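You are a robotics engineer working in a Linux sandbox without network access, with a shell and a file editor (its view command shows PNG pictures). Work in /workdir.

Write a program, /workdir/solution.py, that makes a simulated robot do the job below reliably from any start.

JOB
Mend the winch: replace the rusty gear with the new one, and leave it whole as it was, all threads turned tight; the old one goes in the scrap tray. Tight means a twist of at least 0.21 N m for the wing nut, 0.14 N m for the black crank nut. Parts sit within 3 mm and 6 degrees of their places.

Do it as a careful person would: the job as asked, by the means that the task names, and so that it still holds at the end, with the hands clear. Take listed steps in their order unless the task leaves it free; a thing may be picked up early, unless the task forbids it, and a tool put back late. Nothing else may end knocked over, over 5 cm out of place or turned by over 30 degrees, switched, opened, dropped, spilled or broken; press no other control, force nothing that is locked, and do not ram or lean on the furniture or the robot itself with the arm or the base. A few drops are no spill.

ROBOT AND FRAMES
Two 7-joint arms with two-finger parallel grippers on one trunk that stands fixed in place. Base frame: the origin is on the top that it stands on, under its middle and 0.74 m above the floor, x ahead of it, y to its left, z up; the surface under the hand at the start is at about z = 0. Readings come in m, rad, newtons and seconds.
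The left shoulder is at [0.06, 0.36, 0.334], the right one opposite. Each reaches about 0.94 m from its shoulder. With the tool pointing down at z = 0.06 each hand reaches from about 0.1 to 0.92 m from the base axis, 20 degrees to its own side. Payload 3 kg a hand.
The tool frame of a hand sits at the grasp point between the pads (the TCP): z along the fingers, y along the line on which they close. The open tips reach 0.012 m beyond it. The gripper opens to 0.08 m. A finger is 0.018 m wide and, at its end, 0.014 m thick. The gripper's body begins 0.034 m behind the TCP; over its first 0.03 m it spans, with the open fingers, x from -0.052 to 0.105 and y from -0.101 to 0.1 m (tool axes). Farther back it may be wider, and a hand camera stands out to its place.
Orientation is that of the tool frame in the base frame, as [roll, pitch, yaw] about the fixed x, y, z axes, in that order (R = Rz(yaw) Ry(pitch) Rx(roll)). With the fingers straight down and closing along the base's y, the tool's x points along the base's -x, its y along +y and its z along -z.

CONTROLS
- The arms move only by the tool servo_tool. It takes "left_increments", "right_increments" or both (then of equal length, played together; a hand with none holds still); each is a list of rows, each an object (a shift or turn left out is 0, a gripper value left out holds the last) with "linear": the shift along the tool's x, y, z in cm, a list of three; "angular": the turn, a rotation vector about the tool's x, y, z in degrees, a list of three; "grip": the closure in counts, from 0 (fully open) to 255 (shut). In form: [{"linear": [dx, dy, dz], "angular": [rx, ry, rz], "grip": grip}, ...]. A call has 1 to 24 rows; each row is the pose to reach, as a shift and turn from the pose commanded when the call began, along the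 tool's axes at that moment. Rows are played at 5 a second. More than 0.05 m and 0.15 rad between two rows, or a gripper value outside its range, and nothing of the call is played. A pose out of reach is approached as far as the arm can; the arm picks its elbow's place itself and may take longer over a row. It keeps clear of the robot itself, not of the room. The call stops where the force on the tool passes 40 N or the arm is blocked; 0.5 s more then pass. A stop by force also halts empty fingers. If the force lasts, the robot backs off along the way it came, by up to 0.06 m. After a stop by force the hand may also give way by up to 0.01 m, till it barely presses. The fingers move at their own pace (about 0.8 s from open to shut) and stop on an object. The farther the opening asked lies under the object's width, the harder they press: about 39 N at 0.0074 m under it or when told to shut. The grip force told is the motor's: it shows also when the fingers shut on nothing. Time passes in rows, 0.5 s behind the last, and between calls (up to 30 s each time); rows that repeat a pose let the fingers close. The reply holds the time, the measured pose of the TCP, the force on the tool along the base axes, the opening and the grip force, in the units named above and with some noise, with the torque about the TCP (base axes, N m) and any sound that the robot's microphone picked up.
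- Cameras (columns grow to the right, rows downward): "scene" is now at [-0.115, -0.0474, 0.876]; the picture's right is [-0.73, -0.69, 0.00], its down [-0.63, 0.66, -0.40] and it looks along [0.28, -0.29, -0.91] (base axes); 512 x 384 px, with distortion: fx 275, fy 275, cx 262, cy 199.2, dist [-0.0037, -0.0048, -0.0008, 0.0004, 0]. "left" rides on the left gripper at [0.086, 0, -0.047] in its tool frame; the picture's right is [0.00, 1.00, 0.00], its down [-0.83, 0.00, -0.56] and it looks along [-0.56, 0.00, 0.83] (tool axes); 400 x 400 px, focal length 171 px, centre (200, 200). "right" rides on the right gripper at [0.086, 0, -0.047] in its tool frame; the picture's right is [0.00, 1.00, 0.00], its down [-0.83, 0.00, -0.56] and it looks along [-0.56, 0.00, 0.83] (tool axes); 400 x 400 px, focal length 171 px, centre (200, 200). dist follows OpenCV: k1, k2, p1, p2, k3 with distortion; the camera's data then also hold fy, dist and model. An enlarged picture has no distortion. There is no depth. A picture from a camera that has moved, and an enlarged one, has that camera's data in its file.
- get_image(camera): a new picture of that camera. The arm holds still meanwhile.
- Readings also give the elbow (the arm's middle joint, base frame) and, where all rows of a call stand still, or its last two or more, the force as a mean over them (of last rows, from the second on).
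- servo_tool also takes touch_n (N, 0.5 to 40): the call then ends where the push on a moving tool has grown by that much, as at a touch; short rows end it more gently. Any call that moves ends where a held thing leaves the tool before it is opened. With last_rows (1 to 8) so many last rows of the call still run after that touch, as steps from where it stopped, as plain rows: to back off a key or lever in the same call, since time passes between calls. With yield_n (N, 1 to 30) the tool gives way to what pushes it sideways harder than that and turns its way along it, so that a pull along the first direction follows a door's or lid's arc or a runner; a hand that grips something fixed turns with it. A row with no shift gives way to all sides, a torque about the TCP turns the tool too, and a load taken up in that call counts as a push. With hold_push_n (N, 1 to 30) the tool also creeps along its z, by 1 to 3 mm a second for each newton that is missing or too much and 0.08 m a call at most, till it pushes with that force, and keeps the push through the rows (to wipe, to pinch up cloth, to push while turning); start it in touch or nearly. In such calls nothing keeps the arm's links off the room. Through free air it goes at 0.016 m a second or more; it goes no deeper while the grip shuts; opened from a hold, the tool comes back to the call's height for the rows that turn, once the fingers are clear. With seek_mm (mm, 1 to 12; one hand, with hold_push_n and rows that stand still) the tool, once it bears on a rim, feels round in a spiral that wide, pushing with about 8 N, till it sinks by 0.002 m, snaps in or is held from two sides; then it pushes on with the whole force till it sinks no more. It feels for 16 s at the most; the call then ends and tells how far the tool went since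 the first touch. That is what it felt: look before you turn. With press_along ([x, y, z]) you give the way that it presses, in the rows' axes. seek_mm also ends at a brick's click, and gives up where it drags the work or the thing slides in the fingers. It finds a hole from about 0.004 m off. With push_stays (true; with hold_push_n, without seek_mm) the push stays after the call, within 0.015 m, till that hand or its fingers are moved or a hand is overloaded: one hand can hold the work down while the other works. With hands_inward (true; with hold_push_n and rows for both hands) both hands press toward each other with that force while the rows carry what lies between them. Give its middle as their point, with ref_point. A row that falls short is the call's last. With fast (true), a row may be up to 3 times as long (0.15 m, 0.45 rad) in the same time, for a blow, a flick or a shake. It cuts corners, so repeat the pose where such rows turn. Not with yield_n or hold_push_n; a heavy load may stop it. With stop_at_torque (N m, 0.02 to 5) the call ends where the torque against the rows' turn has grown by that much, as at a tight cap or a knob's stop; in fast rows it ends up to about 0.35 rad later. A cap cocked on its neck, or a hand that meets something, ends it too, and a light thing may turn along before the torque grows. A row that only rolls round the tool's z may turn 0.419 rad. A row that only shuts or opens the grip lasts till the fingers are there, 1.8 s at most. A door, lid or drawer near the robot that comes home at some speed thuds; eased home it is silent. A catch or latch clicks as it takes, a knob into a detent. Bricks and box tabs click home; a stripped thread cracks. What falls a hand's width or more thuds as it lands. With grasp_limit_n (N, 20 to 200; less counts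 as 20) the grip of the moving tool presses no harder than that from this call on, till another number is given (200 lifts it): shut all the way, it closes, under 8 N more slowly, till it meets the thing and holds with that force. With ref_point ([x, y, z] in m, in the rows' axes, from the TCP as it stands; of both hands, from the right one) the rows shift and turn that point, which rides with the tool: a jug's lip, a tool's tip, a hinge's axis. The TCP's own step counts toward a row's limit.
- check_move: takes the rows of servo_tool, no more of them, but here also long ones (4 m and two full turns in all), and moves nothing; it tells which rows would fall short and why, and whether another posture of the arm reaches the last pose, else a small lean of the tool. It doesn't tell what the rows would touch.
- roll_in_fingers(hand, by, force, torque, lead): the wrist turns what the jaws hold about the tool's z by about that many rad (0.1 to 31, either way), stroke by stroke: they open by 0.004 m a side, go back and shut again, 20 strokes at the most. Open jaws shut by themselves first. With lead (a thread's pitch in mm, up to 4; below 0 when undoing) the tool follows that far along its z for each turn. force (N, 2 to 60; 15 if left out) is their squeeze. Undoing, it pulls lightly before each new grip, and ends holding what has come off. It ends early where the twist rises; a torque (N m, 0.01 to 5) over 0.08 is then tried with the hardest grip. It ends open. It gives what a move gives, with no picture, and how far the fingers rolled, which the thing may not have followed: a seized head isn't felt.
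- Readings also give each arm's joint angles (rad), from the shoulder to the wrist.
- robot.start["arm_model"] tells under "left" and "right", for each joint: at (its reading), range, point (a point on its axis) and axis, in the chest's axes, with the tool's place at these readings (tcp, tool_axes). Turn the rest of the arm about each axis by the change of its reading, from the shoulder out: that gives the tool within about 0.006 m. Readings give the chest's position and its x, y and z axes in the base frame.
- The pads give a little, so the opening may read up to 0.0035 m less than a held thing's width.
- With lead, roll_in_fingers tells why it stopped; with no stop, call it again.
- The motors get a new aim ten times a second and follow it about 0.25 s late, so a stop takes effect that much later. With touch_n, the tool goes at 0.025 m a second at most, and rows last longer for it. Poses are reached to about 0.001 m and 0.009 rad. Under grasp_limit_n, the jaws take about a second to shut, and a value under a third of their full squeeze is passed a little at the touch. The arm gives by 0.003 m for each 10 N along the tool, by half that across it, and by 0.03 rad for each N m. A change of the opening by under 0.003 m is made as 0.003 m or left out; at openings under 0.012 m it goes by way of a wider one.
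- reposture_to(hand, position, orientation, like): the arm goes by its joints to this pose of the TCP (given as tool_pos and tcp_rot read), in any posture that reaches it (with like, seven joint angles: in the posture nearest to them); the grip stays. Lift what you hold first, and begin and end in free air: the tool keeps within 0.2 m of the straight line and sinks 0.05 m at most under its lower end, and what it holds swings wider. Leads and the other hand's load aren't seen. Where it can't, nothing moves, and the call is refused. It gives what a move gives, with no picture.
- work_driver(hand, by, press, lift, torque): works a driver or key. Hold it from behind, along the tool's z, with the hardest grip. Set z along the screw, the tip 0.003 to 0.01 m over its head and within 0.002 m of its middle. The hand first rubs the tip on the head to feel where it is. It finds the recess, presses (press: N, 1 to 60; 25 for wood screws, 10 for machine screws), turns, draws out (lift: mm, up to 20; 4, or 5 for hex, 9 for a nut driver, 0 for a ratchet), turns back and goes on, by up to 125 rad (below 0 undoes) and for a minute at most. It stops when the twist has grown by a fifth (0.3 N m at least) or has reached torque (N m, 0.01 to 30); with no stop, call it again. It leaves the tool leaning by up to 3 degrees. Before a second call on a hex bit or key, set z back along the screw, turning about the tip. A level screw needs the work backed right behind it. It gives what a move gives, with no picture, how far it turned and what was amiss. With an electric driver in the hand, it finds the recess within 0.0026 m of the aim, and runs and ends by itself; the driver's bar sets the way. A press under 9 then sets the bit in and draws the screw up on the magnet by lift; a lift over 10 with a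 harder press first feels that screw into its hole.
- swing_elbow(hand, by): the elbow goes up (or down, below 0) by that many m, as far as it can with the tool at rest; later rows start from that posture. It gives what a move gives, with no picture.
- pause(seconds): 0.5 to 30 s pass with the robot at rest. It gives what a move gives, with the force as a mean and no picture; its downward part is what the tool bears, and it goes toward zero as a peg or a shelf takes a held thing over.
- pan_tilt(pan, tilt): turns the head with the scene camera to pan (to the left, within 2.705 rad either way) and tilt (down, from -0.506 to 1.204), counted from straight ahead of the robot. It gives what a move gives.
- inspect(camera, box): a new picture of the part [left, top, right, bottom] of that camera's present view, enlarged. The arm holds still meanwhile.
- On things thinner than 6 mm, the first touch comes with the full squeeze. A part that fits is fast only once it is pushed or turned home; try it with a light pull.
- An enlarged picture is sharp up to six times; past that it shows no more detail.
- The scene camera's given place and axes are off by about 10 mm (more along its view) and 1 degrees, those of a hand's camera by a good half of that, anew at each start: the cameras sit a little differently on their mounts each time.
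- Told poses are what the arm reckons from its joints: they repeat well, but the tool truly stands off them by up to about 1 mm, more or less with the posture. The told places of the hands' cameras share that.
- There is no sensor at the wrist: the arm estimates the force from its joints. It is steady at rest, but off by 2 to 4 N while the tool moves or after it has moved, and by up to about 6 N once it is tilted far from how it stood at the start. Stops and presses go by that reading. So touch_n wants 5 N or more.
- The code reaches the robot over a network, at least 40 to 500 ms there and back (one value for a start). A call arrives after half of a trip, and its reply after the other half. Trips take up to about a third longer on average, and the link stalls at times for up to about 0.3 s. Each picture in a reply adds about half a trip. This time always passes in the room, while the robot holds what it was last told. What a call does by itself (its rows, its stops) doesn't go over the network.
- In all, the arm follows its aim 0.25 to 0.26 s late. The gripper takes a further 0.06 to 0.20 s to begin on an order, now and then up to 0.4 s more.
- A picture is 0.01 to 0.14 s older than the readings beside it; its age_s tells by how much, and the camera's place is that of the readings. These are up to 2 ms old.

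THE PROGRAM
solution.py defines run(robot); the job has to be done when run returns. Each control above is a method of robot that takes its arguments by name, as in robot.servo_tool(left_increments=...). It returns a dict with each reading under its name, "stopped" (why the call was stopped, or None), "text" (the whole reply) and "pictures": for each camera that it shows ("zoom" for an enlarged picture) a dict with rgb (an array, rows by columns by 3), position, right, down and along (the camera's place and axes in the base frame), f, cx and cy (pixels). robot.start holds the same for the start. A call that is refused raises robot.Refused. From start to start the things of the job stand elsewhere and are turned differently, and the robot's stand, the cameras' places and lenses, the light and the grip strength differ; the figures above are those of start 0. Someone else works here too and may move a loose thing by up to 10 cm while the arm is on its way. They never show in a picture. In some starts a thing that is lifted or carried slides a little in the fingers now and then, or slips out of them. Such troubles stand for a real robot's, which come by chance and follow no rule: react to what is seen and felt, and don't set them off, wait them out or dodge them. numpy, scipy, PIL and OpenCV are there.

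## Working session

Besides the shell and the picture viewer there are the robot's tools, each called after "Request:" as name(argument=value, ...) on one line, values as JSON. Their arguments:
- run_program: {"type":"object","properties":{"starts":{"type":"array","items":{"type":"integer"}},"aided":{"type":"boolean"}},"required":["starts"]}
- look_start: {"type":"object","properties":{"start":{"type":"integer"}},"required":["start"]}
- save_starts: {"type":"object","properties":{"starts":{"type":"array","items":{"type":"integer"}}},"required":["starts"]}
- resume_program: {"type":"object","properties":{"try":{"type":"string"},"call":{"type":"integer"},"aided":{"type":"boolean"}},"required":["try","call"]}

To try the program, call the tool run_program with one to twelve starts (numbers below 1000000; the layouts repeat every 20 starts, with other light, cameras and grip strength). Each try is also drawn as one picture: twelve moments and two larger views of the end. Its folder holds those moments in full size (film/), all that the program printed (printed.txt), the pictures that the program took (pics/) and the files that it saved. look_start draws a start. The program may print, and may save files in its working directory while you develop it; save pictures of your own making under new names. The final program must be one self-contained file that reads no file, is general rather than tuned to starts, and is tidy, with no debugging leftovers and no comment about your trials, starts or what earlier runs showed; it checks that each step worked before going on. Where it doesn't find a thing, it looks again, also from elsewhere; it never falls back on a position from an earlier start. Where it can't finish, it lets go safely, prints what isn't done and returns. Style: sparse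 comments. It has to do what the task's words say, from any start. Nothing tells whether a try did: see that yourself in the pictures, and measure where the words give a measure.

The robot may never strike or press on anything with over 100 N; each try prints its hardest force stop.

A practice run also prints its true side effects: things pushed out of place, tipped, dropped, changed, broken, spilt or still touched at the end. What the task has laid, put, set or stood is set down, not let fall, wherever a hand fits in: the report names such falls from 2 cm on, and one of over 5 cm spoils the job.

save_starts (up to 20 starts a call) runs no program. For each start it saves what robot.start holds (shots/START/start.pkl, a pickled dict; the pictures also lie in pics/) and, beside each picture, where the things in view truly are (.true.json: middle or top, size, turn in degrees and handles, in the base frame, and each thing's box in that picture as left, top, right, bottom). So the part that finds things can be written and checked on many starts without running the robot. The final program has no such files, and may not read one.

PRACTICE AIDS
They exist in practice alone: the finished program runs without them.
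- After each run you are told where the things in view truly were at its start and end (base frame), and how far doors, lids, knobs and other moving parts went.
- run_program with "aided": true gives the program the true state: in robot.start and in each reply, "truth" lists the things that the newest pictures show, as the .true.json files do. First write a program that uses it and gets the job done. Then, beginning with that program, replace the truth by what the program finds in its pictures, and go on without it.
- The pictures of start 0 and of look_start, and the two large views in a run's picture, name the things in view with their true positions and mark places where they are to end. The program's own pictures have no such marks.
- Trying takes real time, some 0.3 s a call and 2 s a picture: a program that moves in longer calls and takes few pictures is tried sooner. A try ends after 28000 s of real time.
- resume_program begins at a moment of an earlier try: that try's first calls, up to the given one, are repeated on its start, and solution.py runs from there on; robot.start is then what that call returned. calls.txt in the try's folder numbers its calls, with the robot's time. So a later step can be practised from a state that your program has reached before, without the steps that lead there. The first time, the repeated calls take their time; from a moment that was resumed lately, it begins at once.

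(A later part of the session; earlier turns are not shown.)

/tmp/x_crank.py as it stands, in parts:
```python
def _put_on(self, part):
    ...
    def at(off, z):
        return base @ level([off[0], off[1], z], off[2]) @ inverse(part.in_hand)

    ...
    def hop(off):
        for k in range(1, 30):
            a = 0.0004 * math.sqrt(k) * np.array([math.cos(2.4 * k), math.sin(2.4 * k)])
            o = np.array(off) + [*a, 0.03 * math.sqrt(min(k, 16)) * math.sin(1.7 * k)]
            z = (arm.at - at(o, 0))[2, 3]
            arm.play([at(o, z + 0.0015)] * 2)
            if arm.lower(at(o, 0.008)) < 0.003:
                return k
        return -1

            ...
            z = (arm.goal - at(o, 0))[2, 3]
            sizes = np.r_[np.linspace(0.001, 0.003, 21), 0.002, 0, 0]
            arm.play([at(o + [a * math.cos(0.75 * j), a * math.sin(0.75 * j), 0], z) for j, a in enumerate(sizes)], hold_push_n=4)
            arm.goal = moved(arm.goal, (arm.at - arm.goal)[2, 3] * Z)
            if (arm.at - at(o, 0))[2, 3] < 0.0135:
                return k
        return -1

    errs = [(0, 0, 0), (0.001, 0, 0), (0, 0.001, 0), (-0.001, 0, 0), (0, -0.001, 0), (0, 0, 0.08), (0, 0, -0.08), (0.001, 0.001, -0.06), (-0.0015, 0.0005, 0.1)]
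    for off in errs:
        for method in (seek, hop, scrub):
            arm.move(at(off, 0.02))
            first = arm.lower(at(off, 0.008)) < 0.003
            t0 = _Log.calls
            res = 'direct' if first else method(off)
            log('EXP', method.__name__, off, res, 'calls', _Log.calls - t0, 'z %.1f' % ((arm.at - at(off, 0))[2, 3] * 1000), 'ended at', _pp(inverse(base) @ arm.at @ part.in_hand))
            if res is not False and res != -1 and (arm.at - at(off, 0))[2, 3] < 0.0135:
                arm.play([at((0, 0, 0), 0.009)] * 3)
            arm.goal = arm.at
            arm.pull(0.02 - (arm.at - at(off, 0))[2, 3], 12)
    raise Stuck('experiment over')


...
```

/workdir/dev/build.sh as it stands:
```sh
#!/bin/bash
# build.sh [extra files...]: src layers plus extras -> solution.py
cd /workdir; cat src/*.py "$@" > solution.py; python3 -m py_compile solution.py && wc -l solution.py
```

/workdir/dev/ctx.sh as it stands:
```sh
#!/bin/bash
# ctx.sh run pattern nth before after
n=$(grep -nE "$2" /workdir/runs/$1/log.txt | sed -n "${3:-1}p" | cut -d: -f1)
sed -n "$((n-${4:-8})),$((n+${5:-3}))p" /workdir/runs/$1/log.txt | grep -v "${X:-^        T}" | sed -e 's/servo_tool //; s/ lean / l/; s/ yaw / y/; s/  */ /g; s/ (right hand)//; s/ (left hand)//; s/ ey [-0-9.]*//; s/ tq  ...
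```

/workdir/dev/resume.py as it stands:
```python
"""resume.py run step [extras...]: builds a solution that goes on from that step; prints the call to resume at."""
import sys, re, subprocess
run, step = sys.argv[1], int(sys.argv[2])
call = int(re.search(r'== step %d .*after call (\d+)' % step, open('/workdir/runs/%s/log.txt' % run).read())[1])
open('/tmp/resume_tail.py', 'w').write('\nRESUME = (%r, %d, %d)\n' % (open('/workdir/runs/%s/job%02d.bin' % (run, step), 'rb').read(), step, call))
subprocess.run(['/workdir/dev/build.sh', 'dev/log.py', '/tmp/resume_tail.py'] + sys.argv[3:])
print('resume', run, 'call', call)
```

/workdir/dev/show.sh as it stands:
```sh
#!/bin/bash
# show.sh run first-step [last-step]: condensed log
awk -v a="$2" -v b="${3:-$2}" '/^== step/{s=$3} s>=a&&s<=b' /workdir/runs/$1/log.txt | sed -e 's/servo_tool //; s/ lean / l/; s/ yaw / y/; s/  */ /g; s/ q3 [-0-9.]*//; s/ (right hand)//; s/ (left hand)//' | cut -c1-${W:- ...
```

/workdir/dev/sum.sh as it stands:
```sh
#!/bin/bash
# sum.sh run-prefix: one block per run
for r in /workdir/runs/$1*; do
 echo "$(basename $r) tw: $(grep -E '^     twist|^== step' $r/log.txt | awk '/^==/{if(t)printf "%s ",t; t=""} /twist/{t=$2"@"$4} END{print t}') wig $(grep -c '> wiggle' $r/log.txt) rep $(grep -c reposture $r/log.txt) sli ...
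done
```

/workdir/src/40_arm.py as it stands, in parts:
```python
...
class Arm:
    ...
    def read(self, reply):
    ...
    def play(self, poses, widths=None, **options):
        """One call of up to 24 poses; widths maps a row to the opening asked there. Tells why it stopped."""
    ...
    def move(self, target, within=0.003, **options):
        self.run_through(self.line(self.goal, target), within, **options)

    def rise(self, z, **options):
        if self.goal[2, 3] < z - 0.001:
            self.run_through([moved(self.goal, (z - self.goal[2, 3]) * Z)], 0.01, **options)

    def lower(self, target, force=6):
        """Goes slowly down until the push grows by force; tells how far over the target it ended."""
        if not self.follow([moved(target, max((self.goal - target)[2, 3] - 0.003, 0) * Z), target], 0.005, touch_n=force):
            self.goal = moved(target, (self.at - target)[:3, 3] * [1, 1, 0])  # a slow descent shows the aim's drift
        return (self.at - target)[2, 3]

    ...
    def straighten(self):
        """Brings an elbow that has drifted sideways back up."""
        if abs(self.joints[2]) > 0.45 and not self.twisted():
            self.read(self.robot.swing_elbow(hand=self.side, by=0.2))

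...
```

```bash
cd /workdir && grep EXP runs/032_start131/log.txt | cut -c1-150 | head -70; grep -n "seek_" runs/032_start131/log.txt | head -8 | cut -c1-420
```

```text
EXP seek (0, 0, 0) True calls 1 z -0.4 ended at [-0.5 -0.1 -0.4] yaw -0.3 lean 1.2
EXP hop (0, 0, 0) direct calls 0 z 8.4 ended at [-0.9 -0.1 8.4] yaw -0.2 lean 0.1
EXP scrub (0, 0, 0) 1 calls 1 z 2.9 ended at [0.4 0.0 2.9] yaw 0.3 lean 0.1
EXP seek (0.001, 0, 0) True calls 1 z -0.7 ended at [0.4 0.9 -0.7] yaw -0.3 lean 0.9
EXP seek (0, 0, 0) direct calls 0 z 7.9 ended at [0.3 -0.0 7.9] yaw 0.3 lean 0.4
EXP hop (0, 0, 0) 3 calls 6 z 8.2 ended at [0.3 0.3 8.2] yaw -2.4 lean 0.2
EXP scrub (0, 0, 0) 1 calls 1 z 3.0 ended at [-0.1 -0.4 3.0] yaw 0.3 lean 0.2
EXP seek (0.001, 0, 0) direct calls 0 z 8.7 ended at [0.7 0.0 8.7] yaw 0.3 lean 0.2
EXP hop (0.001, 0, 0) direct calls 0 z 7.9 ended at [0.4 0.5 7.9] yaw -0.3 lean 0.3
EXP scrub (0.001, 0, 0) 1 calls 1 z 5.3 ended at [0.1 -0.1 5.3] yaw -0.1 lean 0.3
EXP seek (0, 0.001, 0) True calls 1 z -1.1 ended at [-0.1 0.1 -1.1] yaw -0.0 lean 0.7
EXP seek (0, 0, 0) True calls 1 z -1.2 ended at [0.1 0.7 -1.2] yaw 0.1 lean 0.9
EXP hop (0, 0, 0) 3 calls 6 z 8.0 ended at [0.4 0.5 8.0] yaw -2.8 lean 0.2
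EXP scrub (0, 0, 0) 1 calls 1 z 2.8 ended at [-0.4 0.2 2.8] yaw -0.1 lean 0.2
EXP seek (0.001, 0, 0) True calls 1 z -0.9 ended at [0.9 0.4 -0.9] yaw -0.1 lean 0.5
EXP hop (0.001, 0, 0) direct calls 0 z 8.1 ended at [0.7 0.4 8.1] yaw -0.0 lean 0.2
EXP scrub (0.001, 0, 0) direct calls 0 z 8.4 ended at [0.4 -0.1 8.4] yaw -0.0 lean 0.2
EXP seek (0, 0.001, 0) False calls 1 z 14.5 ended at [1.1 1.4 14.5] yaw 0.7 lean 0.5
EXP seek (0, 0, 0) True calls 1 z -1.1 ended at [0.6 0.1 -1.1] yaw 0.2 lean 0.5
EXP seek (0, 0, 0) True calls 1 z -1.0 ended at [0.9 0.8 -1.0] yaw -0.1 lean 0.3
EXP seek (0, 0, 0) True calls 1 z -1.1 ended at [0.6 0.3 -1.1] yaw 0.3 lean 0.8
EXP hop (0, 0, 0) 3 calls 6 z 7.9 ended at [0.7 0.2 7.9] yaw -2.7 lean 0.4
EXP scrub (0, 0, 0) 1 calls 1 z 1.0 ended at [0.2 -0.5 1.0] yaw 0.2 lean 0.1
EXP seek (0.001, 0, 0) True calls 1 z -1.0 ended at [-0.0 0.5 -1.0] yaw 0.2 lean 0.3
EXP hop (0.001, 0, 0) 4 calls 8 z 8.2 ended at [0.2 -0.0 8.2] yaw 1.5 lean 0.4
EXP scrub (0.001, 0, 0) 1 calls 1 z 6.4 ended at [0.9 0.3 6.4] yaw -0.1 lean 0.0
EXP seek (0, 0.001, 0) True calls 1 z -1.0 ended at [0.3 0.2 -1.0] yaw -0.1 lean 0.6
EXP seek (0, 0, 0) True calls 1 z -1.0 ended at [0.7 0.1 -1.0] yaw 0.2 lean 0.6
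EXP seek (0, 0, 0) direct calls 0 z 7.5 ended at [-0.1 -0.3 7.5] yaw 0.2 lean 0.4
EXP hop (0, 0, 0) direct calls 0 z 8.2 ended at [0.4 -0.1 8.2] yaw 0.2 lean 0.2
EXP scrub (0, 0, 0) direct calls 0 z 8.0 ended at [-0.1 -0.2 8.0] yaw -0.3 lean 0.1
EXP seek (0.001, 0, 0) False calls 1 z 14.4 ended at [-0.6 1.5 14.4] yaw -0.6 lean 0.3
EXP hop (0.001, 0, 0) 9 calls 18 z 7.8 ended at [0.2 0.5 7.8] yaw 2.2 lean 0.2
EXP scrub (0.001, 0, 0) direct calls 0 z 8.1 ended at [1.2 -0.2 8.1] yaw -0.2 lean 0.1
EXP seek (0, 0.001, 0) True calls 1 z -1.0 ended at [0.6 -0.2 -1.0] yaw -0.2 lean 0.4
45:  #537 servo_tool right=2 hold_=8 seek_=3 t1135 [270.8 61.7 102.3] yaw 122.6 lean 1.4 f[ 1. -1.  3.] tq -0.09 w 32.3 q3 -0.31 q7 -1.20 q2 0.23 ey -0.22 STOP row 2 (right hand): it sank and bears again, or is held from two sides; the commanded pose is now the measured one | the right tool went since the first touch: [0.0002, -0.0006, -0.0155]
74:  #551 servo_tool right=2 hold_=8 seek_=3 t1161 [272.2 61.6 102.0] yaw 122.6 lean 1.0 f[0. 1. 3.] tq -0.02 w 32.3 q3 -0.27 q7 -1.18 q2 0.23 ey -0.22 STOP row 2 (right hand): it sank and bears again, or is held from two sides; the commanded pose is now the measured one | the right tool went since the first touch: [0.0008, -0.0004, -0.0162]
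211:  #632 servo_tool right=2 hold_=8 seek_=3 t1283 [271.2 61.7 99.7] yaw 123.2 lean 0.4 f[0. 0. 2.] tq -0.03 w 32.3 q3 -0.09 q7 -1.07 q2 0.23 ey -0.22 STOP row 2 (right hand): it sank and bears again, or is held from two sides; the commanded pose is now the measured one | the right tool went since the first touch: [-0.0008, -0.0012, -0.0161]
297:  #680 servo_tool right=2 hold_=8 seek_=3 t1350 [271.3 61.8 99.6] yaw 123.2 lean 0.8 f[0. 0. 1.] tq -0.07 w 32.6 q3 0.01 q7 -1.01 q2 0.23 ey -0.23 STOP row 2 (right hand): it sank and bears again, or is held from two sides; the commanded pose is now the measured one | the right tool went since the first touch: [0.0005, -0.0006, -0.0159]
328:  #700 servo_tool right=2 hold_=8 seek_=3 t1384 [271.5 61.1 99.9] yaw 123.0 lean 0.6 f[ 0. -0.  1.] tq -0.07 w 32.3 q3 0.05 q7 -1.00 q2 0.23 ey -0.23 STOP row 2 (right hand): it sank and bears again, or is held from two sides; the commanded pose is now the measured one | the right tool went since the first touch: [-0.0004, -0.0002, -0.0159]
346:  #713 servo_tool right=2 hold_=8 seek_=3 t1405 [272.6 61.4 115.3] yaw 123.8 lean 0.1 f[-1.  0.  1.] tq -0.11 w 32.6 q3 0.08 q7 -1.03 q2 0.18 ey -0.24 STOP row 2 (right hand): it sank and bears again, or is held from two sides; the commanded pose is now the measured one | the right tool went since the first touch: [0.0004, -0.0017, -0.0002]
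432:  #760 servo_tool right=2 hold_=8 seek_=3 t1471 [271.3 61.3 99.7] yaw 123.3 lean 0.4 f[-0.  0.  1.] tq -0.10 w 32.3 q3 0.15 q7 -0.97 q2 0.23 ey -0.23 STOP row 2 (right hand): it sank and bears again, or is held from two sides; the commanded pose is now the measured one | the right tool went since the first touch: [0.0005, -0.0008, -0.0161]
514:  #808 servo_tool right=2 hold_=8 seek_=3 t1538 [271.6 61.1 99.8] yaw 122.9 lean 0.2 f[-1. -1.  1.] tq -0.11 w 32.3 q3 0.22 q7 -0.95 q2 0.23 ey -0.23 STOP row 2 (right hand): it sank and bears again, or is held from two sides; the commanded pose is now the measured one | the right tool went since the first touch: [0.0006, -0.0007, -0.0157]
```

```bash
cd /workdir && dev/ctx.sh 032_start131 "Trying again" 1 8 1; dev/ctx.sh 032_start131 "Trying again" 2 8 1;  dev/ctx.sh 032_start131 "Trying again" 4 8 1
```

```text
 #585 right=2 touch=6 t1205 [270.4 60.6 116.7] y125.2 l0.2 f[0. 0. 2.] w 32.3 q3 -0.20 q2 0.18 STOP row 2: touch; line
 SLID? winch crank [ 0.3 0.4 -2.5] tilt 0 vs 0.1
 #586 right=2 t1207 [273.1 61.2 118.5] y128.9 l0.2 f[-0. 1. -1.] w 32.3 q3 -0.19 q2 0.18
 SLID? winch crank [ 0.4 0.9 -2.8] tilt 0 vs 0.2
 #587 right=2 touch=6 t1208 [273.1 61.1 116.4] y128.9 l0.3 f[-0. 0. 2.] w 32.3 q3 -0.19 q2 0.19 STOP row 2: touch; line
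 SLID? winch crank [ 0.2 -0.5 -2.9] tilt 0 vs 0.2
!! Trying again: row 1 steps farther than a row can; nothing moved
 > recover
 #664 right=2 touch=6 t1325 [272.9 64.6 115.7] y116.9 l0.7 f[-1. -1. 2.] w 32.6 q3 -0.04 q2 0.19 STOP row 2: touch; line
 #665 right=2 t1326 [271.1 61.5 117.0] y125.6 l0.8 f[-0. -0. -1.] w 32.6 q3 -0.02 q2 0.18
 #666 right=2 touch=6 t1328 [271.2 61.5 115.6] y125.5 l0.7 f[ 0. 0. -1.] w 32.6 q3 -0.02 q2 0.18 STOP row 2: touch; line
 #667 right=2 t1329 [274.3 61.8 117.2] y129.2 l0.7 f[-1. -0. -0.] w 32.6 q3 -0.01 q2 0.18
 #668 right=2 touch=6 t1330 [274.2 61.9 115.8] y129.2 l0.7 f[-1. 0. 1.] w 32.6 q3 -0.01 q2 0.19 STOP row 2: touch; line
!! Trying again: row 1 steps farther than a row can; nothing moved
 > recover
 #793 right=2 t1515 [270.3 60.0 117.4] y125.1 l0.4 f[ 0. 0. -1.] w 32.3 q3 0.21 q2 0.18
 #794 right=2 touch=6 t1516 [270.6 60.4 115.8] y125.1 l0.4 f[0. 0. 1.] w 32.3 q3 0.22 q2 0.18 STOP row 2: touch; line
 #795 right=2 t1517 [273.1 59.9 117.2] y128.9 l0.4 f[-0. -1. -0.] w 32.3 q3 0.22 q2 0.18
 #796 right=2 touch=6 t1519 [273.3 60.9 115.4] y128.8 l0.3 f[-0. -1. 2.] w 32.3 q3 0.22 q2 0.19 STOP row 2: touch; line
!! Trying again: row 1 steps farther than a row can; nothing moved
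 > recover
```

```bash
cd /workdir && python3 - <<'EOF'
s=open('/tmp/x_crank.py').read()
s=s.replace("for method in (seek, hop, scrub):","for method in (scrub, scrub):")
s=s.replace("(-0.0015, 0.0005, 0.1)]","(-0.0015, 0.0005, 0.1), (0.002, 0, 0), (0, -0.002, 0.04), (0,0.002,-0.04), (0,0,0.13)]")
s=s.replace("""                arm.play([at(o, z + 0.0015)] * 2)
                if arm.lower(at(o, 0.008)) < 0.003:
                    return k - 0.5""","""                arm.rise(arm.at[2, 3] + 0.002)
                arm.move(at(o, z + 0.002))
                if arm.lower(at(o, 0.008)) < 0.003:
                    return k - 0.5""")
s=s.replace("            arm.move(at(off, 0.02))","            arm.move(at(off, 0.02))\n            arm.straighten()")
s=s.replace("                arm.play([at((0, 0, 0), 0.009)] * 3)","                arm.move(at((0, 0, 0), 0.009))")
open('/tmp/x_crank.py','w').write(s)
EOF
python3 dev/resume.py 031_start131 14 /tmp/x_crank.py
```

```text
2016 solution.py
resume 031_start131 call 512
```

Request:
resume_program(try="031_start131", call=512, aided=true)

```text
start 131: the program ran to its end; ended at 1425 s after 164 calls; force stops 0; side effects: winch crank is still touched; picture: runs/033_start131/film.png
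truly, at the start (base frame, m): winch frame middle [0.236, 0.117, 0.055], turned -56.0 degrees; new gear middle [0.408, -0.019, 0.044], turned -113.0 degrees; winch cover plate middle [0.236, 0.117, 0.06], turned -56.0 degrees; winch crank middle [0.281, 0.113, 0.106], turned -56.0 degrees; wing nut middle [0.194, 0.181, 0.067], turned -56.0 degrees; wing nut middle [0.278, 0.054, 0.067], turned -56.0 degrees; black crank nut middle [0.252, 0.093, 0.108], turned -56.0 degrees; rusty gear middle [0.252, 0.093, 0.056], turned -56.0 degrees; winch scrap top [0.233, -0.161, 0.004], turned -38.0 degrees; leaflet middle [0.592, -0.148, 0.133], turned -86.0 degrees; oil can middle [0.63, 0.38, 0.093], turned -75.0 degrees
truly, at the end (base frame, m): winch frame middle [0.256, 0.086, 0.055], turned -57.0 degrees; new gear middle [0.271, 0.062, 0.056], turned -112.0 degrees; winch cover plate middle [0.255, 0.086, 0.06], turned -58.0 degrees; winch crank middle [0.301, 0.081, 0.128], turned -56.0 degrees; wing nut middle [0.215, 0.15, 0.067], turned -22.0 degrees; wing nut middle [0.297, 0.022, 0.067], turned -35.0 degrees; black crank nut middle [0.431, 0.081, 0.008], turned -123.0 degrees; rusty gear middle [0.244, -0.15, 0.048], turned -68.0 degrees; winch scrap top [0.233, -0.161, 0.004], turned -38.0 degrees; scrap tray middle [0.233, -0.161, 0.018], turned -38.0 degrees; leaflet middle [0.592, -0.148, 0.133], turned -86.0 degrees; oil can middle [0.63, 0.38, 0.093], turned -75.0 degrees
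Stopped: experiment over. Not done: fit the crank, fit the black nut, put the winch back, clear the hands.
steps 14
```

```bash
cd /workdir && grep EXP runs/033_start131/log.txt | cut -c1-150 | head -70
```

```text
EXP scrub (0, 0, 0) 2 calls 5 z 6.1 ended at [0.6 -0.2 6.1] yaw 2.7 lean 0.2
EXP scrub (0, 0, 0) 2 calls 5 z 0.6 ended at [-0.1 0.7 0.6] yaw 3.3 lean 0.3
EXP scrub (0.001, 0, 0) 1 calls 1 z 6.3 ended at [1.1 0.3 6.3] yaw -0.1 lean 0.2
EXP scrub (0.001, 0, 0) direct calls 0 z 7.7 ended at [0.5 0.3 7.7] yaw -0.1 lean 0.2
EXP scrub (0, 0.001, 0) 1 calls 1 z 8.4 ended at [-0.2 0.7 8.4] yaw -0.1 lean 0.5
EXP scrub (0, 0.001, 0) 1 calls 1 z 7.5 ended at [0.1 0.6 7.5] yaw -0.1 lean 0.1
EXP scrub (-0.001, 0, 0) 1 calls 1 z 0.5 ended at [-0.4 0.0 0.5] yaw -0.1 lean 0.1
EXP scrub (-0.001, 0, 0) 1 calls 1 z 5.8 ended at [-0.5 0.1 5.8] yaw -0.1 lean 0.1
EXP scrub (0, -0.001, 0) direct calls 0 z 8.2 ended at [-0.1 -0.6 8.2] yaw -0.1 lean 0.3
EXP scrub (0, -0.001, 0) 1 calls 1 z 9.8 ended at [-0.6 -0.7 9.8] yaw 0.3 lean 0.2
EXP scrub (0, 0, 0.08) 1 calls 1 z 6.7 ended at [-0.6 0.4 6.7] yaw 4.3 lean 0.2
EXP scrub (0, 0, 0.08) 1 calls 1 z 6.9 ended at [-0.1 0.6 6.9] yaw 4.3 lean 0.3
EXP scrub (0, 0, -0.08) 2 calls 5 z 1.0 ended at [-0.1 0.3 1.0] yaw -1.7 lean 0.1
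EXP scrub (0, 0, -0.08) 1 calls 1 z 6.4 ended at [-0.0 -0.2 6.4] yaw -4.5 lean 0.2
EXP scrub (0.001, 0.001, -0.06) 1 calls 1 z 7.6 ended at [0.6 0.3 7.6] yaw -3.6 lean 0.3
EXP scrub (0.001, 0.001, -0.06) 1 calls 1 z 7.6 ended at [0.2 1.0 7.6] yaw -3.5 lean 0.1
EXP scrub (-0.0015, 0.0005, 0.1) 1 calls 1 z 11.6 ended at [-0.9 0.2 11.6] yaw 5.6 lean 0.3
EXP scrub (-0.0015, 0.0005, 0.1) 1 calls 1 z 8.0 ended at [-0.8 0.1 8.0] yaw 5.7 lean 0.2
EXP scrub (0.002, 0, 0) 1 calls 1 z 10.5 ended at [0.8 -0.3 10.5] yaw 0.2 lean 0.2
EXP scrub (0.002, 0, 0) 1 calls 1 z 6.5 ended at [1.1 -0.2 6.5] yaw 0.2 lean 0.1
EXP scrub (0, -0.002, 0.04) 1.5 calls 4 z 7.1 ended at [0.3 -0.8 7.1] yaw 5.6 lean 0.1
EXP scrub (0, -0.002, 0.04) 1 calls 1 z 11.6 ended at [-0.3 -0.8 11.6] yaw 1.9 lean 0.3
EXP scrub (0, 0.002, -0.04) 1 calls 1 z 9.5 ended at [-0.0 0.7 9.5] yaw -2.5 lean 0.3
EXP scrub (0, 0.002, -0.04) 1 calls 1 z 10.4 ended at [0.1 0.9 10.4] yaw -1.9 lean 0.1
EXP scrub (0, 0, 0.13) 1 calls 1 z 6.4 ended at [0.6 -0.7 6.4] yaw 7.2 lean 0.1
EXP scrub (0, 0, 0.13) 1 calls 1 z 3.0 ended at [0.1 0.4 3.0] yaw 7.2 lean 0.3
```

```bash
cd /workdir && dev/sum.sh 030; dev/sum.sh 031; cat runs/03[01]*/log.txt | grep '> wiggle' | sort | uniq -c; W=150 dev/show.sh 031_start133 15 | tail -32 | grep -v '^ T'
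```

```text
030_start120 tw: 0.39@-41 0.69@-41 0.54@-6  wig 0 rep 0 slid 0/3 short 8 minq  0.60  0.61  0.61   
030_start126 tw: 0.38@-37 0.57@-51 0.23@-17  wig 1 rep 0 slid 0/3 short 8 minq  0.56  0.65  0.67   
030_start127 tw: 0.44@-26 0.34@-31 0.22@-1  wig 0 rep 0 slid 0/7 short 26 minq  0.53  0.60  0.69   
030_start129 tw: 0.52@-32 0.51@-35 0.41@-5  wig 0 rep 0 slid 0/0 short 10 minq  0.63  0.65  0.65   
030_start135 tw: 0.41@-22 0.43@-37 0.43@-3  wig 0 rep 0 slid 2/4 short 10 minq  0.00  0.36  0.48   
030_start138 tw:  wig 0 rep 0 slid 0/0 short 0 minq   limit at 40 N limit at 60 N limit at 46 N limit at 44 N limit at 50 N limit at 49 N limit at 42 N limit at 58 N 
031_start121 tw: 0.36@-23 0.44@-52 0.46@-7  wig 5 rep 0 slid 0/4 short 30 minq  0.47  0.63  0.64   
031_start123 tw: 0.40@-41 0.40@-41 0.36@-30  wig 2 rep 0 slid 0/3 short 0 minq  0.57  0.60  0.66   limit at 48 N 
031_start124 tw:  wig 0 rep 0 slid 0/21 short 4 minq  0.58  0.64  0.64   limit at 40 N limit at 49 N limit at 56 N limit at 52 N limit at 64 N limit at 54 N limit at 48 N limit at 65 N limit at 64 N limit at 61 N 
031_start128 tw: 0.42@-35 0.37@-40 0.27@2  wig 1 rep 0 slid 1/4 short 30 minq  0.57  0.64  0.70   
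031_start131 tw: 0.75@-48 0.53@-54 0.50@2  wig 7 rep 2 slid 0/3 short 0 minq  0.55  0.57  0.62   
031_start133 tw: 0.66@-53 0.52@-47 0.40@-17  wig 2 rep 3 slid 3/7 short 0 minq  0.53  0.54  0.55   
031_start134 tw: 0.48@-42 0.48@-42 0.39@-16  wig 0 rep 1 slid 0/4 short 0 minq  0.01  0.46  0.63   
031_start137 tw: 0.56@-60 0.72@-54 0.30@-6  wig 4 rep 0 slid 2/24 short 0 minq  0.01  0.62  0.67   
031_start138 tw:  wig 0 rep 0 slid 1/3 short 0 minq  0.39  0.71  0.72   
031_start139 tw: 0.39@-37 0.49@-51 0.29@-6  wig 1 rep 1 slid 0/3 short 10 minq  0.55  0.57  0.58   limit at 40 N 
      1    > wiggle cover plate 0.0006
      1    > wiggle cover plate 0.0010
      9    > wiggle crank 0.0006
      5    > wiggle crank 0.0010
      4    > wiggle crank 0.0015
      2    > wiggle crank 0.0025
      1    > wiggle new gear 0.0006
 > twist black nut
 #674 right=1 t1300 [213.2 49.9 115.8] y26.8 l0.2 f[ 0. 1. -0.] tq 0.06 w 44.9 q7 0.79 q2 0.11 ey -0.25
 twist 0.09 at 2
 #676 right=1 t1303 [213.2 49.9 115.8] y26.9 l0.2 f[ 0. 1. -0.] tq 0.05 w 27.9 q7 0.79 q2 0.11 ey -0.25
 #677 right=15 t1307 [213.1 49.9 115.5] y-152.9 l0.6 f[-1. 2. -0.] tq 0.02 w 28.2 q7 -2.29 q2 0.12 ey -0.26
 #678 right=4 stop_=0.45 t1309 [213.5 50.2 115.6] y-159.9 l0.6 f[ 1. -1. 0.] tq 0.12 w 28.2 q7 -2.17 q2 0.12 ey -0.26 STOP row 4: the torque grew by t
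 #679 right=2 stop_=0.45 t1310 [213.8 50.3 115.7] y-161.7 l0.3 f[-0. -0. -0.] tq 0.15 w 28.2 q7 -2.15 q2 0.12 ey -0.26 STOP row 2: the torque grew by 
 #680 right=2 stop_=0.45 t1312 [214.1 50.3 115.9] y-162.1 l0.1 f[-1. -1. 1.] tq 0.03 w 28.2 q7 -2.15 q2 0.12 ey -0.26 STOP row 2: the torque grew by t
 #681 right=2 stop_=0.45 t1313 [213.9 50.2 115.9] y-162.5 l0.1 f[-2. -0. 1.] tq -0.14 w 28.2 q7 -2.14 q2 0.12 ey -0.26 STOP row 2: the torque grew by 
 #682 right=2 stop_=0.45 t1314 [214.0 50.3 116.0] y-163.1 l0.1 f[-1. 1. -0.] tq 0.08 w 28.2 q7 -2.13 q2 0.12 ey -0.26 STOP row 2: the torque grew by t
 #683 right=2 stop_=0.45 t1315 [213.9 50.2 116.0] y-163.4 l0.2 f[-1. -0. 1.] tq 0.04 w 28.6 q7 -2.12 q2 0.12 ey -0.26 STOP row 2: the torque grew by t
 #684 right=2 stop_=0.45 t1316 [213.9 50.2 116.0] y-163.8 l0.2 f[-1. -1. 1.] tq -0.03 w 28.6 q7 -2.12 q2 0.12 ey -0.26 STOP row 2: the torque grew by 
 #685 right=2 stop_=0.45 t1317 [213.8 50.2 116.0] y-164.2 l0.2 f[-0. -1. 1.] tq -0.15 w 28.6 q7 -2.11 q2 0.12 ey -0.26 STOP row 2: the torque grew by 
 #686 right=2 stop_=0.45 t1318 [213.7 50.2 116.0] y-164.6 l0.2 f[ 0. -2. 1.] tq 0.05 w 28.6 q7 -2.10 q2 0.12 ey -0.26 STOP row 2: the torque grew by t
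 #687 right=2 stop_=0.45 t1320 [213.7 50.2 116.0] y-165.1 l0.2 f[-0. -1. 1.] tq 0.06 w 28.6 q7 -2.10 q2 0.12 ey -0.26 STOP row 2: the torque grew by t
 #688 right=2 stop_=0.45 t1321 [213.7 50.2 116.0] y-165.8 l0.1 f[0. 0. 0.] tq 0.04 w 28.6 q7 -2.08 q2 0.12 ey -0.26 STOP row 2: the torque grew by the
 #689 right=2 stop_=0.45 t1322 [213.8 50.2 116.0] y-166.2 l0.1 f[ 1. -1. 1.] tq -0.15 w 28.6 q7 -2.08 q2 0.12 ey -0.26 STOP row 2: the torque grew by 
 #690 right=2 stop_=0.45 t1323 [213.9 50.2 116.0] y-166.6 l0.1 f[ 0. -1. 1.] tq 0.00 w 28.6 q7 -2.07 q2 0.12 ey -0.26 STOP row 2: the torque grew by t
 #691 right=2 stop_=0.45 t1324 [213.7 50.2 116.0] y-167.1 l0.1 f[-2. -0. 0.] tq 0.12 w 28.6 q7 -2.06 q2 0.12 ey -0.26 STOP row 2: the torque grew by t
 #692 right=2 stop_=0.45 t1325 [213.9 50.2 116.0] y-168.2 l0.1 f[-1. 1. -0.] tq -0.12 w 28.9 q7 -2.04 q2 0.12 ey -0.26 STOP row 2: the torque grew by 
 #693 right=2 stop_=0.45 t1326 [214.0 50.2 116.0] y-168.9 l0.1 f[-0. -1. -2.] tq 0.12 w 28.9 q7 -2.03 q2 0.12 ey -0.26 STOP row 2: the torque grew by 
 #694 right=2 stop_=0.45 t1328 [213.6 50.2 116.0] y-171.1 l0.1 f[ 1. -6. 0.] tq 0.47 w 28.9 q7 -1.99 q2 0.12 ey -0.26
 > twist black nut
 #696 right=1 t1330 [213.6 50.2 116.0] y-171.0 l0.1 f[ 1. -2. -1.] tq 0.04 w 44.9 q7 -1.99 q2 0.12 ey -0.26
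 twist 0.40 at -17
 #698 right=2 t1333 [213.1 51.1 145.8] y-172.1 l0.1 f[ 1. -1. 0.] tq 0.02 w 44.9 q7 -2.04 q2 0.03 ey -0.28
```

```bash
cd /workdir && cat runs/03[01]*/log.txt | grep '^!! Trying' | sort | uniq -c | sort -rn; grep -c "held thing left" runs/03[01]*/log.txt | grep -v ':0'; grep -h "held thing left" runs/03[01]*/log.txt | cut -c1-150 | head -20
```

```text
     10 !! Trying again: the right arm fell short
      8 !! Trying again: the right arm met something on its way
      8 !! Trying again: the left arm met something on its way
      3 !! Trying again: the wing nut is not where it was
      3 !! Trying again: the fingers missed the wing nut
      2 !! Trying again: the winch did not follow the hand
      2 !! Trying again: the left arm fell short
      2 !! Trying again: the hand was stopped on the wing nut
      2 !! Trying again: row 11 steps farther than a row can; nothing moved
      1 !! Trying again: the winch is not where it was
      1 !! Trying again: the new gear met something before it stood
runs/030_start126/log.txt:1
runs/030_start129/log.txt:1
runs/031_start128/log.txt:1
runs/031_start131/log.txt:2
runs/031_start137/log.txt:1
runs/031_start139/log.txt:2
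  #499 servo_tool left_=1 t1074 [262.0 -196.9 82.7] yaw -87.8 lean 0.1 f[-1. -1.  2.] tq 0.11 w 14.0 q3 0.59 q7 0.06 q2 0.62 ey 0.18 STOP row 1 (left 
  #489 servo_tool right=1 t904 [298.9 19.9 81.5] yaw 135.4 lean 0.1 f[ 0. -1. -1.] tq 0.60 w 12.3 q3 -0.63 q7 -1.70 q2 0.30 ey -0.20 STOP row 1 (right
  #465 servo_tool left_=1 t945 [322.6 -131.6 81.6] yaw -61.7 lean 0.3 f[1. 1. 0.] tq 0.29 w 10.3 q3 0.48 q7 0.29 q2 0.50 ey 0.21 STOP row 1 (left hand
  #423 servo_tool right=1 t906 [215.0 151.1 83.0] yaw 161.2 lean 0.4 f[ 0.  0. -0.] tq -0.28 w 14.3 q3 -0.18 q7 -1.65 q2 0.40 ey -0.17 STOP row 1 (rig
  #501 servo_tool right=1 t1077 [296.8 22.1 83.7] yaw 130.8 lean 0.2 f[1. 1. 2.] tq 0.04 w 13.9 q3 -0.65 q7 -1.61 q2 0.30 ey -0.20 STOP row 1 (right h
  #418 servo_tool right=1 t773 [437.9 168.2 26.6] yaw -157.4 lean 18.9 f[-1.  3.  1.] tq 0.10 w 0.0 q3 0.03 q7 -1.92 q2 0.73 ey -0.15 STOP row 1 (righ
  #537 servo_tool left_=2 stop_=0.45 t1052 [164.8 -107.1 82.0] yaw -91.7 lean 0.2 f[ 0. -1. -0.] tq -0.03 w 14.4 q3 0.75 q7 0.20 q2 0.42 ey 0.22 STOP 
  #549 servo_tool left_=2 stop_=0.45 t1070 [164.7 -106.4 81.7] yaw -105.5 lean 0.2 f[ 0. -1. -2.] tq 0.80 w 13.6 q3 0.44 q7 -0.24 q2 0.33 ey 0.21 STOP
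```

```bash
cd /workdir && X='^ZZZ' W=175 dev/ctx.sh 031_start123 "limit at" 1 7 2; echo; for r in 031_start133 031_start134 031_start139 031_start138; do echo $r; W=200 dev/show.sh $r 2 | grep -E "plan|T winch frame|Trying|STOP|=2[0-9] |=1[0-9] |check" | cut -c1-170 | head -16; done
```

```text
 T rusty gear [0.246, -0.134, 0.076] y-42.0 t0 z0.032
 > trace_held right
 #290 inspect camer=right box=[117, 173, 306, 362]
 nominal q 0.57 [245.5 -133.1 32.1] y-41.5 l0.2
 match n228 [245.7 -133.5 32.5] y-41.5 l0.8 q 0.63 (0.2s)
 hold [-0.1 0.0 84.7] y150.0 l0.1 slid False change [ 0. -0. -0.] [0. 0. 0.] world [245.6 -133.0 32.0] yaw -41.5 lean 0.1
 #291 right=1 t574 [245.7 -132.9 116.7] y108.5 l0.1 f[ 0. 0. -1.] w 16.7 q3 0.85 q2 -0.32
 #292 right=8 touch=6 t576 [244.9 -132.9 88.8] y108.4 l0.1 f[ 0. 0. -2.] w 16.7 q3 0.92 q2 -0.14 STOP row 8:  limit at 48 N 
 T rusty gear [0.245, -0.134, 0.048] y-42.0 t0 z0.005
 #293 right=1 t577 [245.4 -133.1 88.6] y108.4 l0.1 f[ 1. -1. 0.] w 30.8 q3 0.92 q2 -0.14

031_start133
 plan ('left', '[83.0 0.0 59.0] y0.0 l34.4', '[224.7 86.9 -0.0] yaw -100.7 lean 0.0')
 #32 left_=24 t72 [246.5 99.8 142.2] y-88.4 l28.4 f[0. 2. 0.] tq -0.11 w 59.8 q7 -0.35 q2 -0.09 ey 0.29
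 T winch frame [0.207, 0.086, 0.055] y-89.0 t0 z0.0
!! Trying again: the winch is not where it was
 #57 left_=14 t106 [220.2 84.8 200.1] y-7.4 l0.2 f[-1. 0. -1.] tq 0.02 w 68.7 q7 0.55 q2 -0.59 ey 0.37
 plan ('left', '[83.0 0.0 59.0] y0.0 l34.4', '[218.7 73.6 -0.0] yaw -89.6 lean 0.0')
 #61 left_=12 t117 [207.1 3.1 135.1] y-89.8 l34.5 f[0. 2. 0.] tq -0.08 w 59.5 q7 -0.13 q2 0.21 ey 0.23
 T winch frame [0.212, 0.081, 0.055] y-87.0 t0 z0.0
031_start134
 plan ('left', '[83.0 0.0 59.0] y0.0 l34.4', '[317.4 247.8 -0.0] yaw -96.2 lean 0.0')
 #31 left_=20 t64 [270.3 177.4 134.2] y-96.2 l34.4 f[ 1. 1. -1.] tq -0.20 w 60.0 q7 -0.35 q2 -0.13 ey 0.33
 T winch frame [0.301, 0.253, 0.055] y-87.0 t0 z0.0
!! Trying again: the winch did not follow the hand
 plan ('left', '[83.0 0.0 59.0] y0.0 l34.4', '[325.3 241.3 0.0] yaw -86.9 lean 0.0')
 T winch frame [0.317, 0.245, 0.055] y-84.0 t0 z0.0
031_start139
 plan ('right', '[-40.0 0.0 68.0] y0.0 l11.5', '[242.2 -65.9 -0.0] yaw -148.3 lean 0.0')
 #32 right=24 t69 [241.7 -73.6 134.6] y-153.0 l11.0 f[-1. -2. -0.] tq -0.05 w 65.0 q7 -2.82 q2 -0.14 ey -0.32
 #43 right=4 t82 [245.2 -46.9 67.7] y-148.5 l11.4 f[ 1. -3. -1.] tq -0.15 w 51.8 q7 -2.74 q2 0.17 ey -0.26 STOP row 3: the force on the tool passed its limit at 40 N (the
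 T winch frame [0.211, -0.068, 0.055] y-149.0 t0 z0.0
!! Trying again: the winch did not follow the hand
 plan ('right', '[-40.0 0.0 68.0] y0.0 l11.5', '[235.9 -67.4 0.0] yaw -148.8 lean 0.0')
 T winch frame [0.23, -0.069, 0.055] y-149.0 t0 z0.0
031_start138
 #33 check_move right=21 every row is in reach
 plan ('right', '[83.0 0.0 59.0] y180.0 l28.6', '[243.3 92.7 -0.0] yaw -10.4 lean 0.0')
 #34 right=21 t62 [303.2 -341.6 196.9] y121.3 l16.7 f[-0. -2. -2.] tq 0.12 w 59.9 q7 -3.01 q2 -1.23 ey -0.08
 #35 right=13 t66 [303.4 -612.0 329.7] y74.4 l0.1 f[ 1. -0. -0.] tq 0.03 w 59.9 q7 -2.83 q2 -1.15 ey -0.14
!! Trying again: the right arm fell short
 #36 check_move right=21 every row is in reach
 plan ('right', '[83.0 0.0 59.0] y180.0 l28.6', '[243.3 92.7 -0.0] yaw -10.4 lean 0.0')
 #37 right=21 t69 [303.6 -343.7 197.1] y120.8 l16.7 f[ 1. -2. -0.] tq 0.13 w 59.9 q7 -3.02 q2 -1.26 ey -0.07
 #38 right=13 t72 [302.9 -612.7 329.7] y74.3 l0.3 f[ 1. -0. -3.] tq 0.03 w 59.9 q7 -2.84 q2 -1.16 ey -0.14
!! Trying again: the right arm fell short
 #39 check_move right=21 every row is in reach
 plan ('right', '[83.0 0.0 59.0] y180.0 l28.6', '[243.3 92.7 -0.0] yaw -10.4 lean 0.0')
 #40 right=21 t79 [199.0 -159.3 134.3] y169.7 l28.5 f[-0. -3. -0.] tq 0.09 w 59.9 q7 -3.13 q2 -0.97 ey -0.18
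 #51 right=24 t97 [308.4 47.9 57.5] y171.5 l28.8 f[ -8. -16. 2.] tq 0.99 w 46.7 q7 -2.37 q2 0.50 ey -0.24
 T winch frame [0.239, 0.081, 0.055] y-5.0 t0 z0.0
```

```bash
cd /workdir && W=200 dev/show.sh 031_start139 2 | sed -n 3,48p | grep -vE "T (wing|black|rusty|new|winch (cover|crank|scrap)|scrap)" | cut -c1-200; echo; W=200 dev/show.sh 031_start133 2 | sed -n 3,60p | grep -vE "T (wing|black|rusty|new|winch (cover|crank|scrap)|scrap)" | head -14 | cut -c1-170
```

```text
 > choose winch 
 plan ('right', '[-40.0 0.0 68.0] y0.0 l11.5', '[242.2 -65.9 -0.0] yaw -148.3 lean 0.0')
 > grasp right winch 
 #32 right=24 t69 [241.7 -73.6 134.6] y-153.0 l11.0 f[-1. -2. -0.] tq -0.05 w 65.0 q7 -2.82 q2 -0.14 ey -0.32
 #33 right=1 t70 [238.7 -44.8 134.2] y-148.1 l11.4 f[-1. -4. -2.] tq -0.15 w 65.0 q7 -2.82 q2 -0.07 ey -0.30
 #35 inspect camer=right box=[84, 64, 356, 336]
 match n3034 [207.7 -67.1 -0.0] y-148.1 l0.0 q 0.62 (1.3s)
 #36 right=1 t73 [241.4 -45.6 134.3] y-148.2 l11.3 f[-0. -2. -2.] tq -0.18 w 65.0 q7 -2.83 q2 -0.07 ey -0.30
 #37 right=2 t74 [241.5 -46.5 92.3] y-148.2 l11.3 f[-2. -2. -1.] tq 0.02 w 65.0 q7 -2.78 q2 0.07 ey -0.28
 #39 inspect camer=right box=[62, 72, 389, 399]
 match n3034 [207.2 -67.4 -0.0] y-148.3 l0.0 q 0.57 (1.0s)
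 #40 right=1 t77 [241.3 -46.5 92.5] y-148.2 l11.3 f[-2. -1. -1.] tq 0.02 w 65.0 q7 -2.78 q2 0.07 ey -0.28
 #41 right=6 touch=8 t79 [241.1 -46.2 67.7] y-148.2 l11.3 f[-2. 1. -1.] tq 0.03 w 65.0 q7 -2.74 q2 0.16 ey -0.26
 #42 right=1 t80 [241.1 -46.3 67.7] y-148.2 l11.3 f[-2. 1. -0.] tq 0.07 w 51.8 q7 -2.74 q2 0.16 ey -0.26
 #43 right=4 t82 [245.2 -46.9 67.7] y-148.5 l11.4 f[ 1. -3. -1.] tq -0.15 w 51.8 q7 -2.74 q2 0.17 ey -0.26 STOP row 3: the force on the tool passed its limit at 40 N (the readings are from after the s
 T winch frame [0.211, -0.068, 0.055] y-149.0 t0 z0.0
 #44 right=1 t83 [244.2 -46.5 67.7] y-147.9 l11.4 f[-2. -1. -1.] tq -0.02 w 65.8 q7 -2.74 q2 0.17 ey -0.26
 #45 right=1 t84 [243.2 -46.8 97.0] y-148.0 l11.3 f[-1. -2. -1.] tq -0.07 w 65.8 q7 -2.79 q2 0.06 ey -0.28
 #47 inspect camer=right box=[61, 68, 392, 399]
 match n3034 [210.9 -67.4 0.0] y-148.8 l0.1 q 0.55 (1.1s)
!! Trying again: the winch did not follow the hand
 > recover
 #48 right=1 t87 [243.5 -46.7 97.0] y-148.0 l11.4 f[-0. -2. -1.] tq -0.08 w 71.8 q7 -2.79 q2 0.06 ey -0.28
 #49 right=2 t88 [243.7 -47.1 136.0] y-148.0 l11.3 f[-0. -1. -2.] tq -0.14 w 71.8 q7 -2.84 q2 -0.08 ey -0.30
 > slide_winch 
 > choose winch 
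 plan ('right', '[-40.0 0.0 68.0] y0.0 l11.5', '[235.9 -67.4 0.0] yaw -148.8 lean 0.0')
 > grasp right winch 
 #50 right=1 t90 [245.5 -46.3 135.5] y-148.8 l11.4 f[ 1. -2. -2.] tq -0.13 w 65.8 q7 -2.83 q2 -0.07 ey -0.30
 #52 inspect camer=right box=[85, 63, 356, 334]
 match n3034 [211.4 -67.1 -0.0] y-148.6 l0.0 q 0.62 (1.3s)
 #53 right=1 t93 [245.5 -46.3 135.5] y-148.8 l11.4 f[ 1. -2. -2.] tq -0.11 w 65.8 q7 -2.83 q2 -0.07 ey -0.30
 #54 right=2 t94 [246.0 -45.3 93.4] y-148.8 l11.4 f[-1. 0. 0.] tq -0.07 w 65.8 q7 -2.77 q2 0.08 ey -0.28
 #56 inspect camer=right box=[64, 73, 390, 399]
 match n3034 [211.0 -67.4 -0.0] y-148.7 l0.0 q 0.58 (0.6s)
 #57 right=1 t97 [245.6 -46.6 93.4] y-148.8 l11.4 f[-1. 0. 0.] tq -0.11 w 65.8 q7 -2.78 q2 0.07 ey -0.28
 #58 right=5 touch=8 t99 [245.8 -46.2 68.3] y-148.8 l11.4 f[ 0. 0. -1.] tq -0.06 w 65.8 q7 -2.73 q2 0.17 ey -0.26
 #59 right=1 t100 [245.7 -46.3 68.4] y-148.8 l11.4 f[ 0. -0. -1.] tq -0.10 w 51.8 q7 -2.73 q2 0.17 ey -0.26
 #60 right=3 t102 [266.3 -47.7 68.3] y-149.1 l11.8 f[-11. 1. -0.] tq -0.42 w 51.8 q7 -2.76 q2 0.19 ey -0.26
 #61 right=1 t103 [266.3 -47.7 68.2] y-149.1 l11.8 f[-0. -0. -0.] tq -0.17 w 65.8 q7 -2.76 q2 0.19 ey -0.26
 #62 right=1 t104 [269.0 -47.0 99.1] y-149.0 l11.0 f[ 0. -1. -1.] tq -0.17 w 65.8 q7 -2.80 q2 0.08 ey -0.28

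 > choose winch 
 plan ('left', '[83.0 0.0 59.0] y0.0 l34.4', '[224.7 86.9 -0.0] yaw -100.7 lean 0.0')
 > grasp left winch 
 #32 left_=24 t72 [246.5 99.8 142.2] y-88.4 l28.4 f[0. 2. 0.] tq -0.11 w 59.8 q7 -0.35 q2 -0.09 ey 0.29
 #33 left_=4 t74 [225.8 4.7 134.7] y-80.6 l34.7 f[1. 2. 1.] tq 0.03 w 59.8 q7 0.07 q2 0.34 ey 0.25
 #34 swing_elbow hand=left by=0.2 t75 [225.7 5.2 134.8] y-80.8 l34.5 f[0. 1. 1.] tq -0.03 w 59.8 q7 0.02 q2 0.29 ey 0.24
 #36 inspect camer=left box=[127, 16, 398, 287]
 match n3034 [213.1 84.8 -0.0] y-80.7 l0.0 q 0.69 (1.7s)
 #37 left_=1 t78 [226.2 2.6 135.1] y-80.7 l34.5 f[ 1. 0. -0.] tq -0.02 w 59.8 q7 0.02 q2 0.30 ey 0.24
 #38 left_=2 t79 [225.7 2.9 84.0] y-80.7 l34.6 f[1. 1. 1.] tq 0.01 w 59.8 q7 0.10 q2 0.44 ey 0.22
 #40 inspect camer=left box=[67, 0, 400, 333]
 match n3034 [213.0 84.4 0.0] y-80.7 l0.0 q 0.67 (0.9s)
 #41 left_=1 t82 [226.1 2.1 84.3] y-80.8 l34.5 f[1. 0. 1.] tq -0.01 w 59.8 q7 0.10 q2 0.44 ey 0.22
 #42 left_=5 touch=8 t84 [226.3 2.3 58.9] y-80.7 l34.6 f[2. 0. 1.] tq 0.14 w 59.8 q7 0.13 q2 0.50 ey 0.21
```

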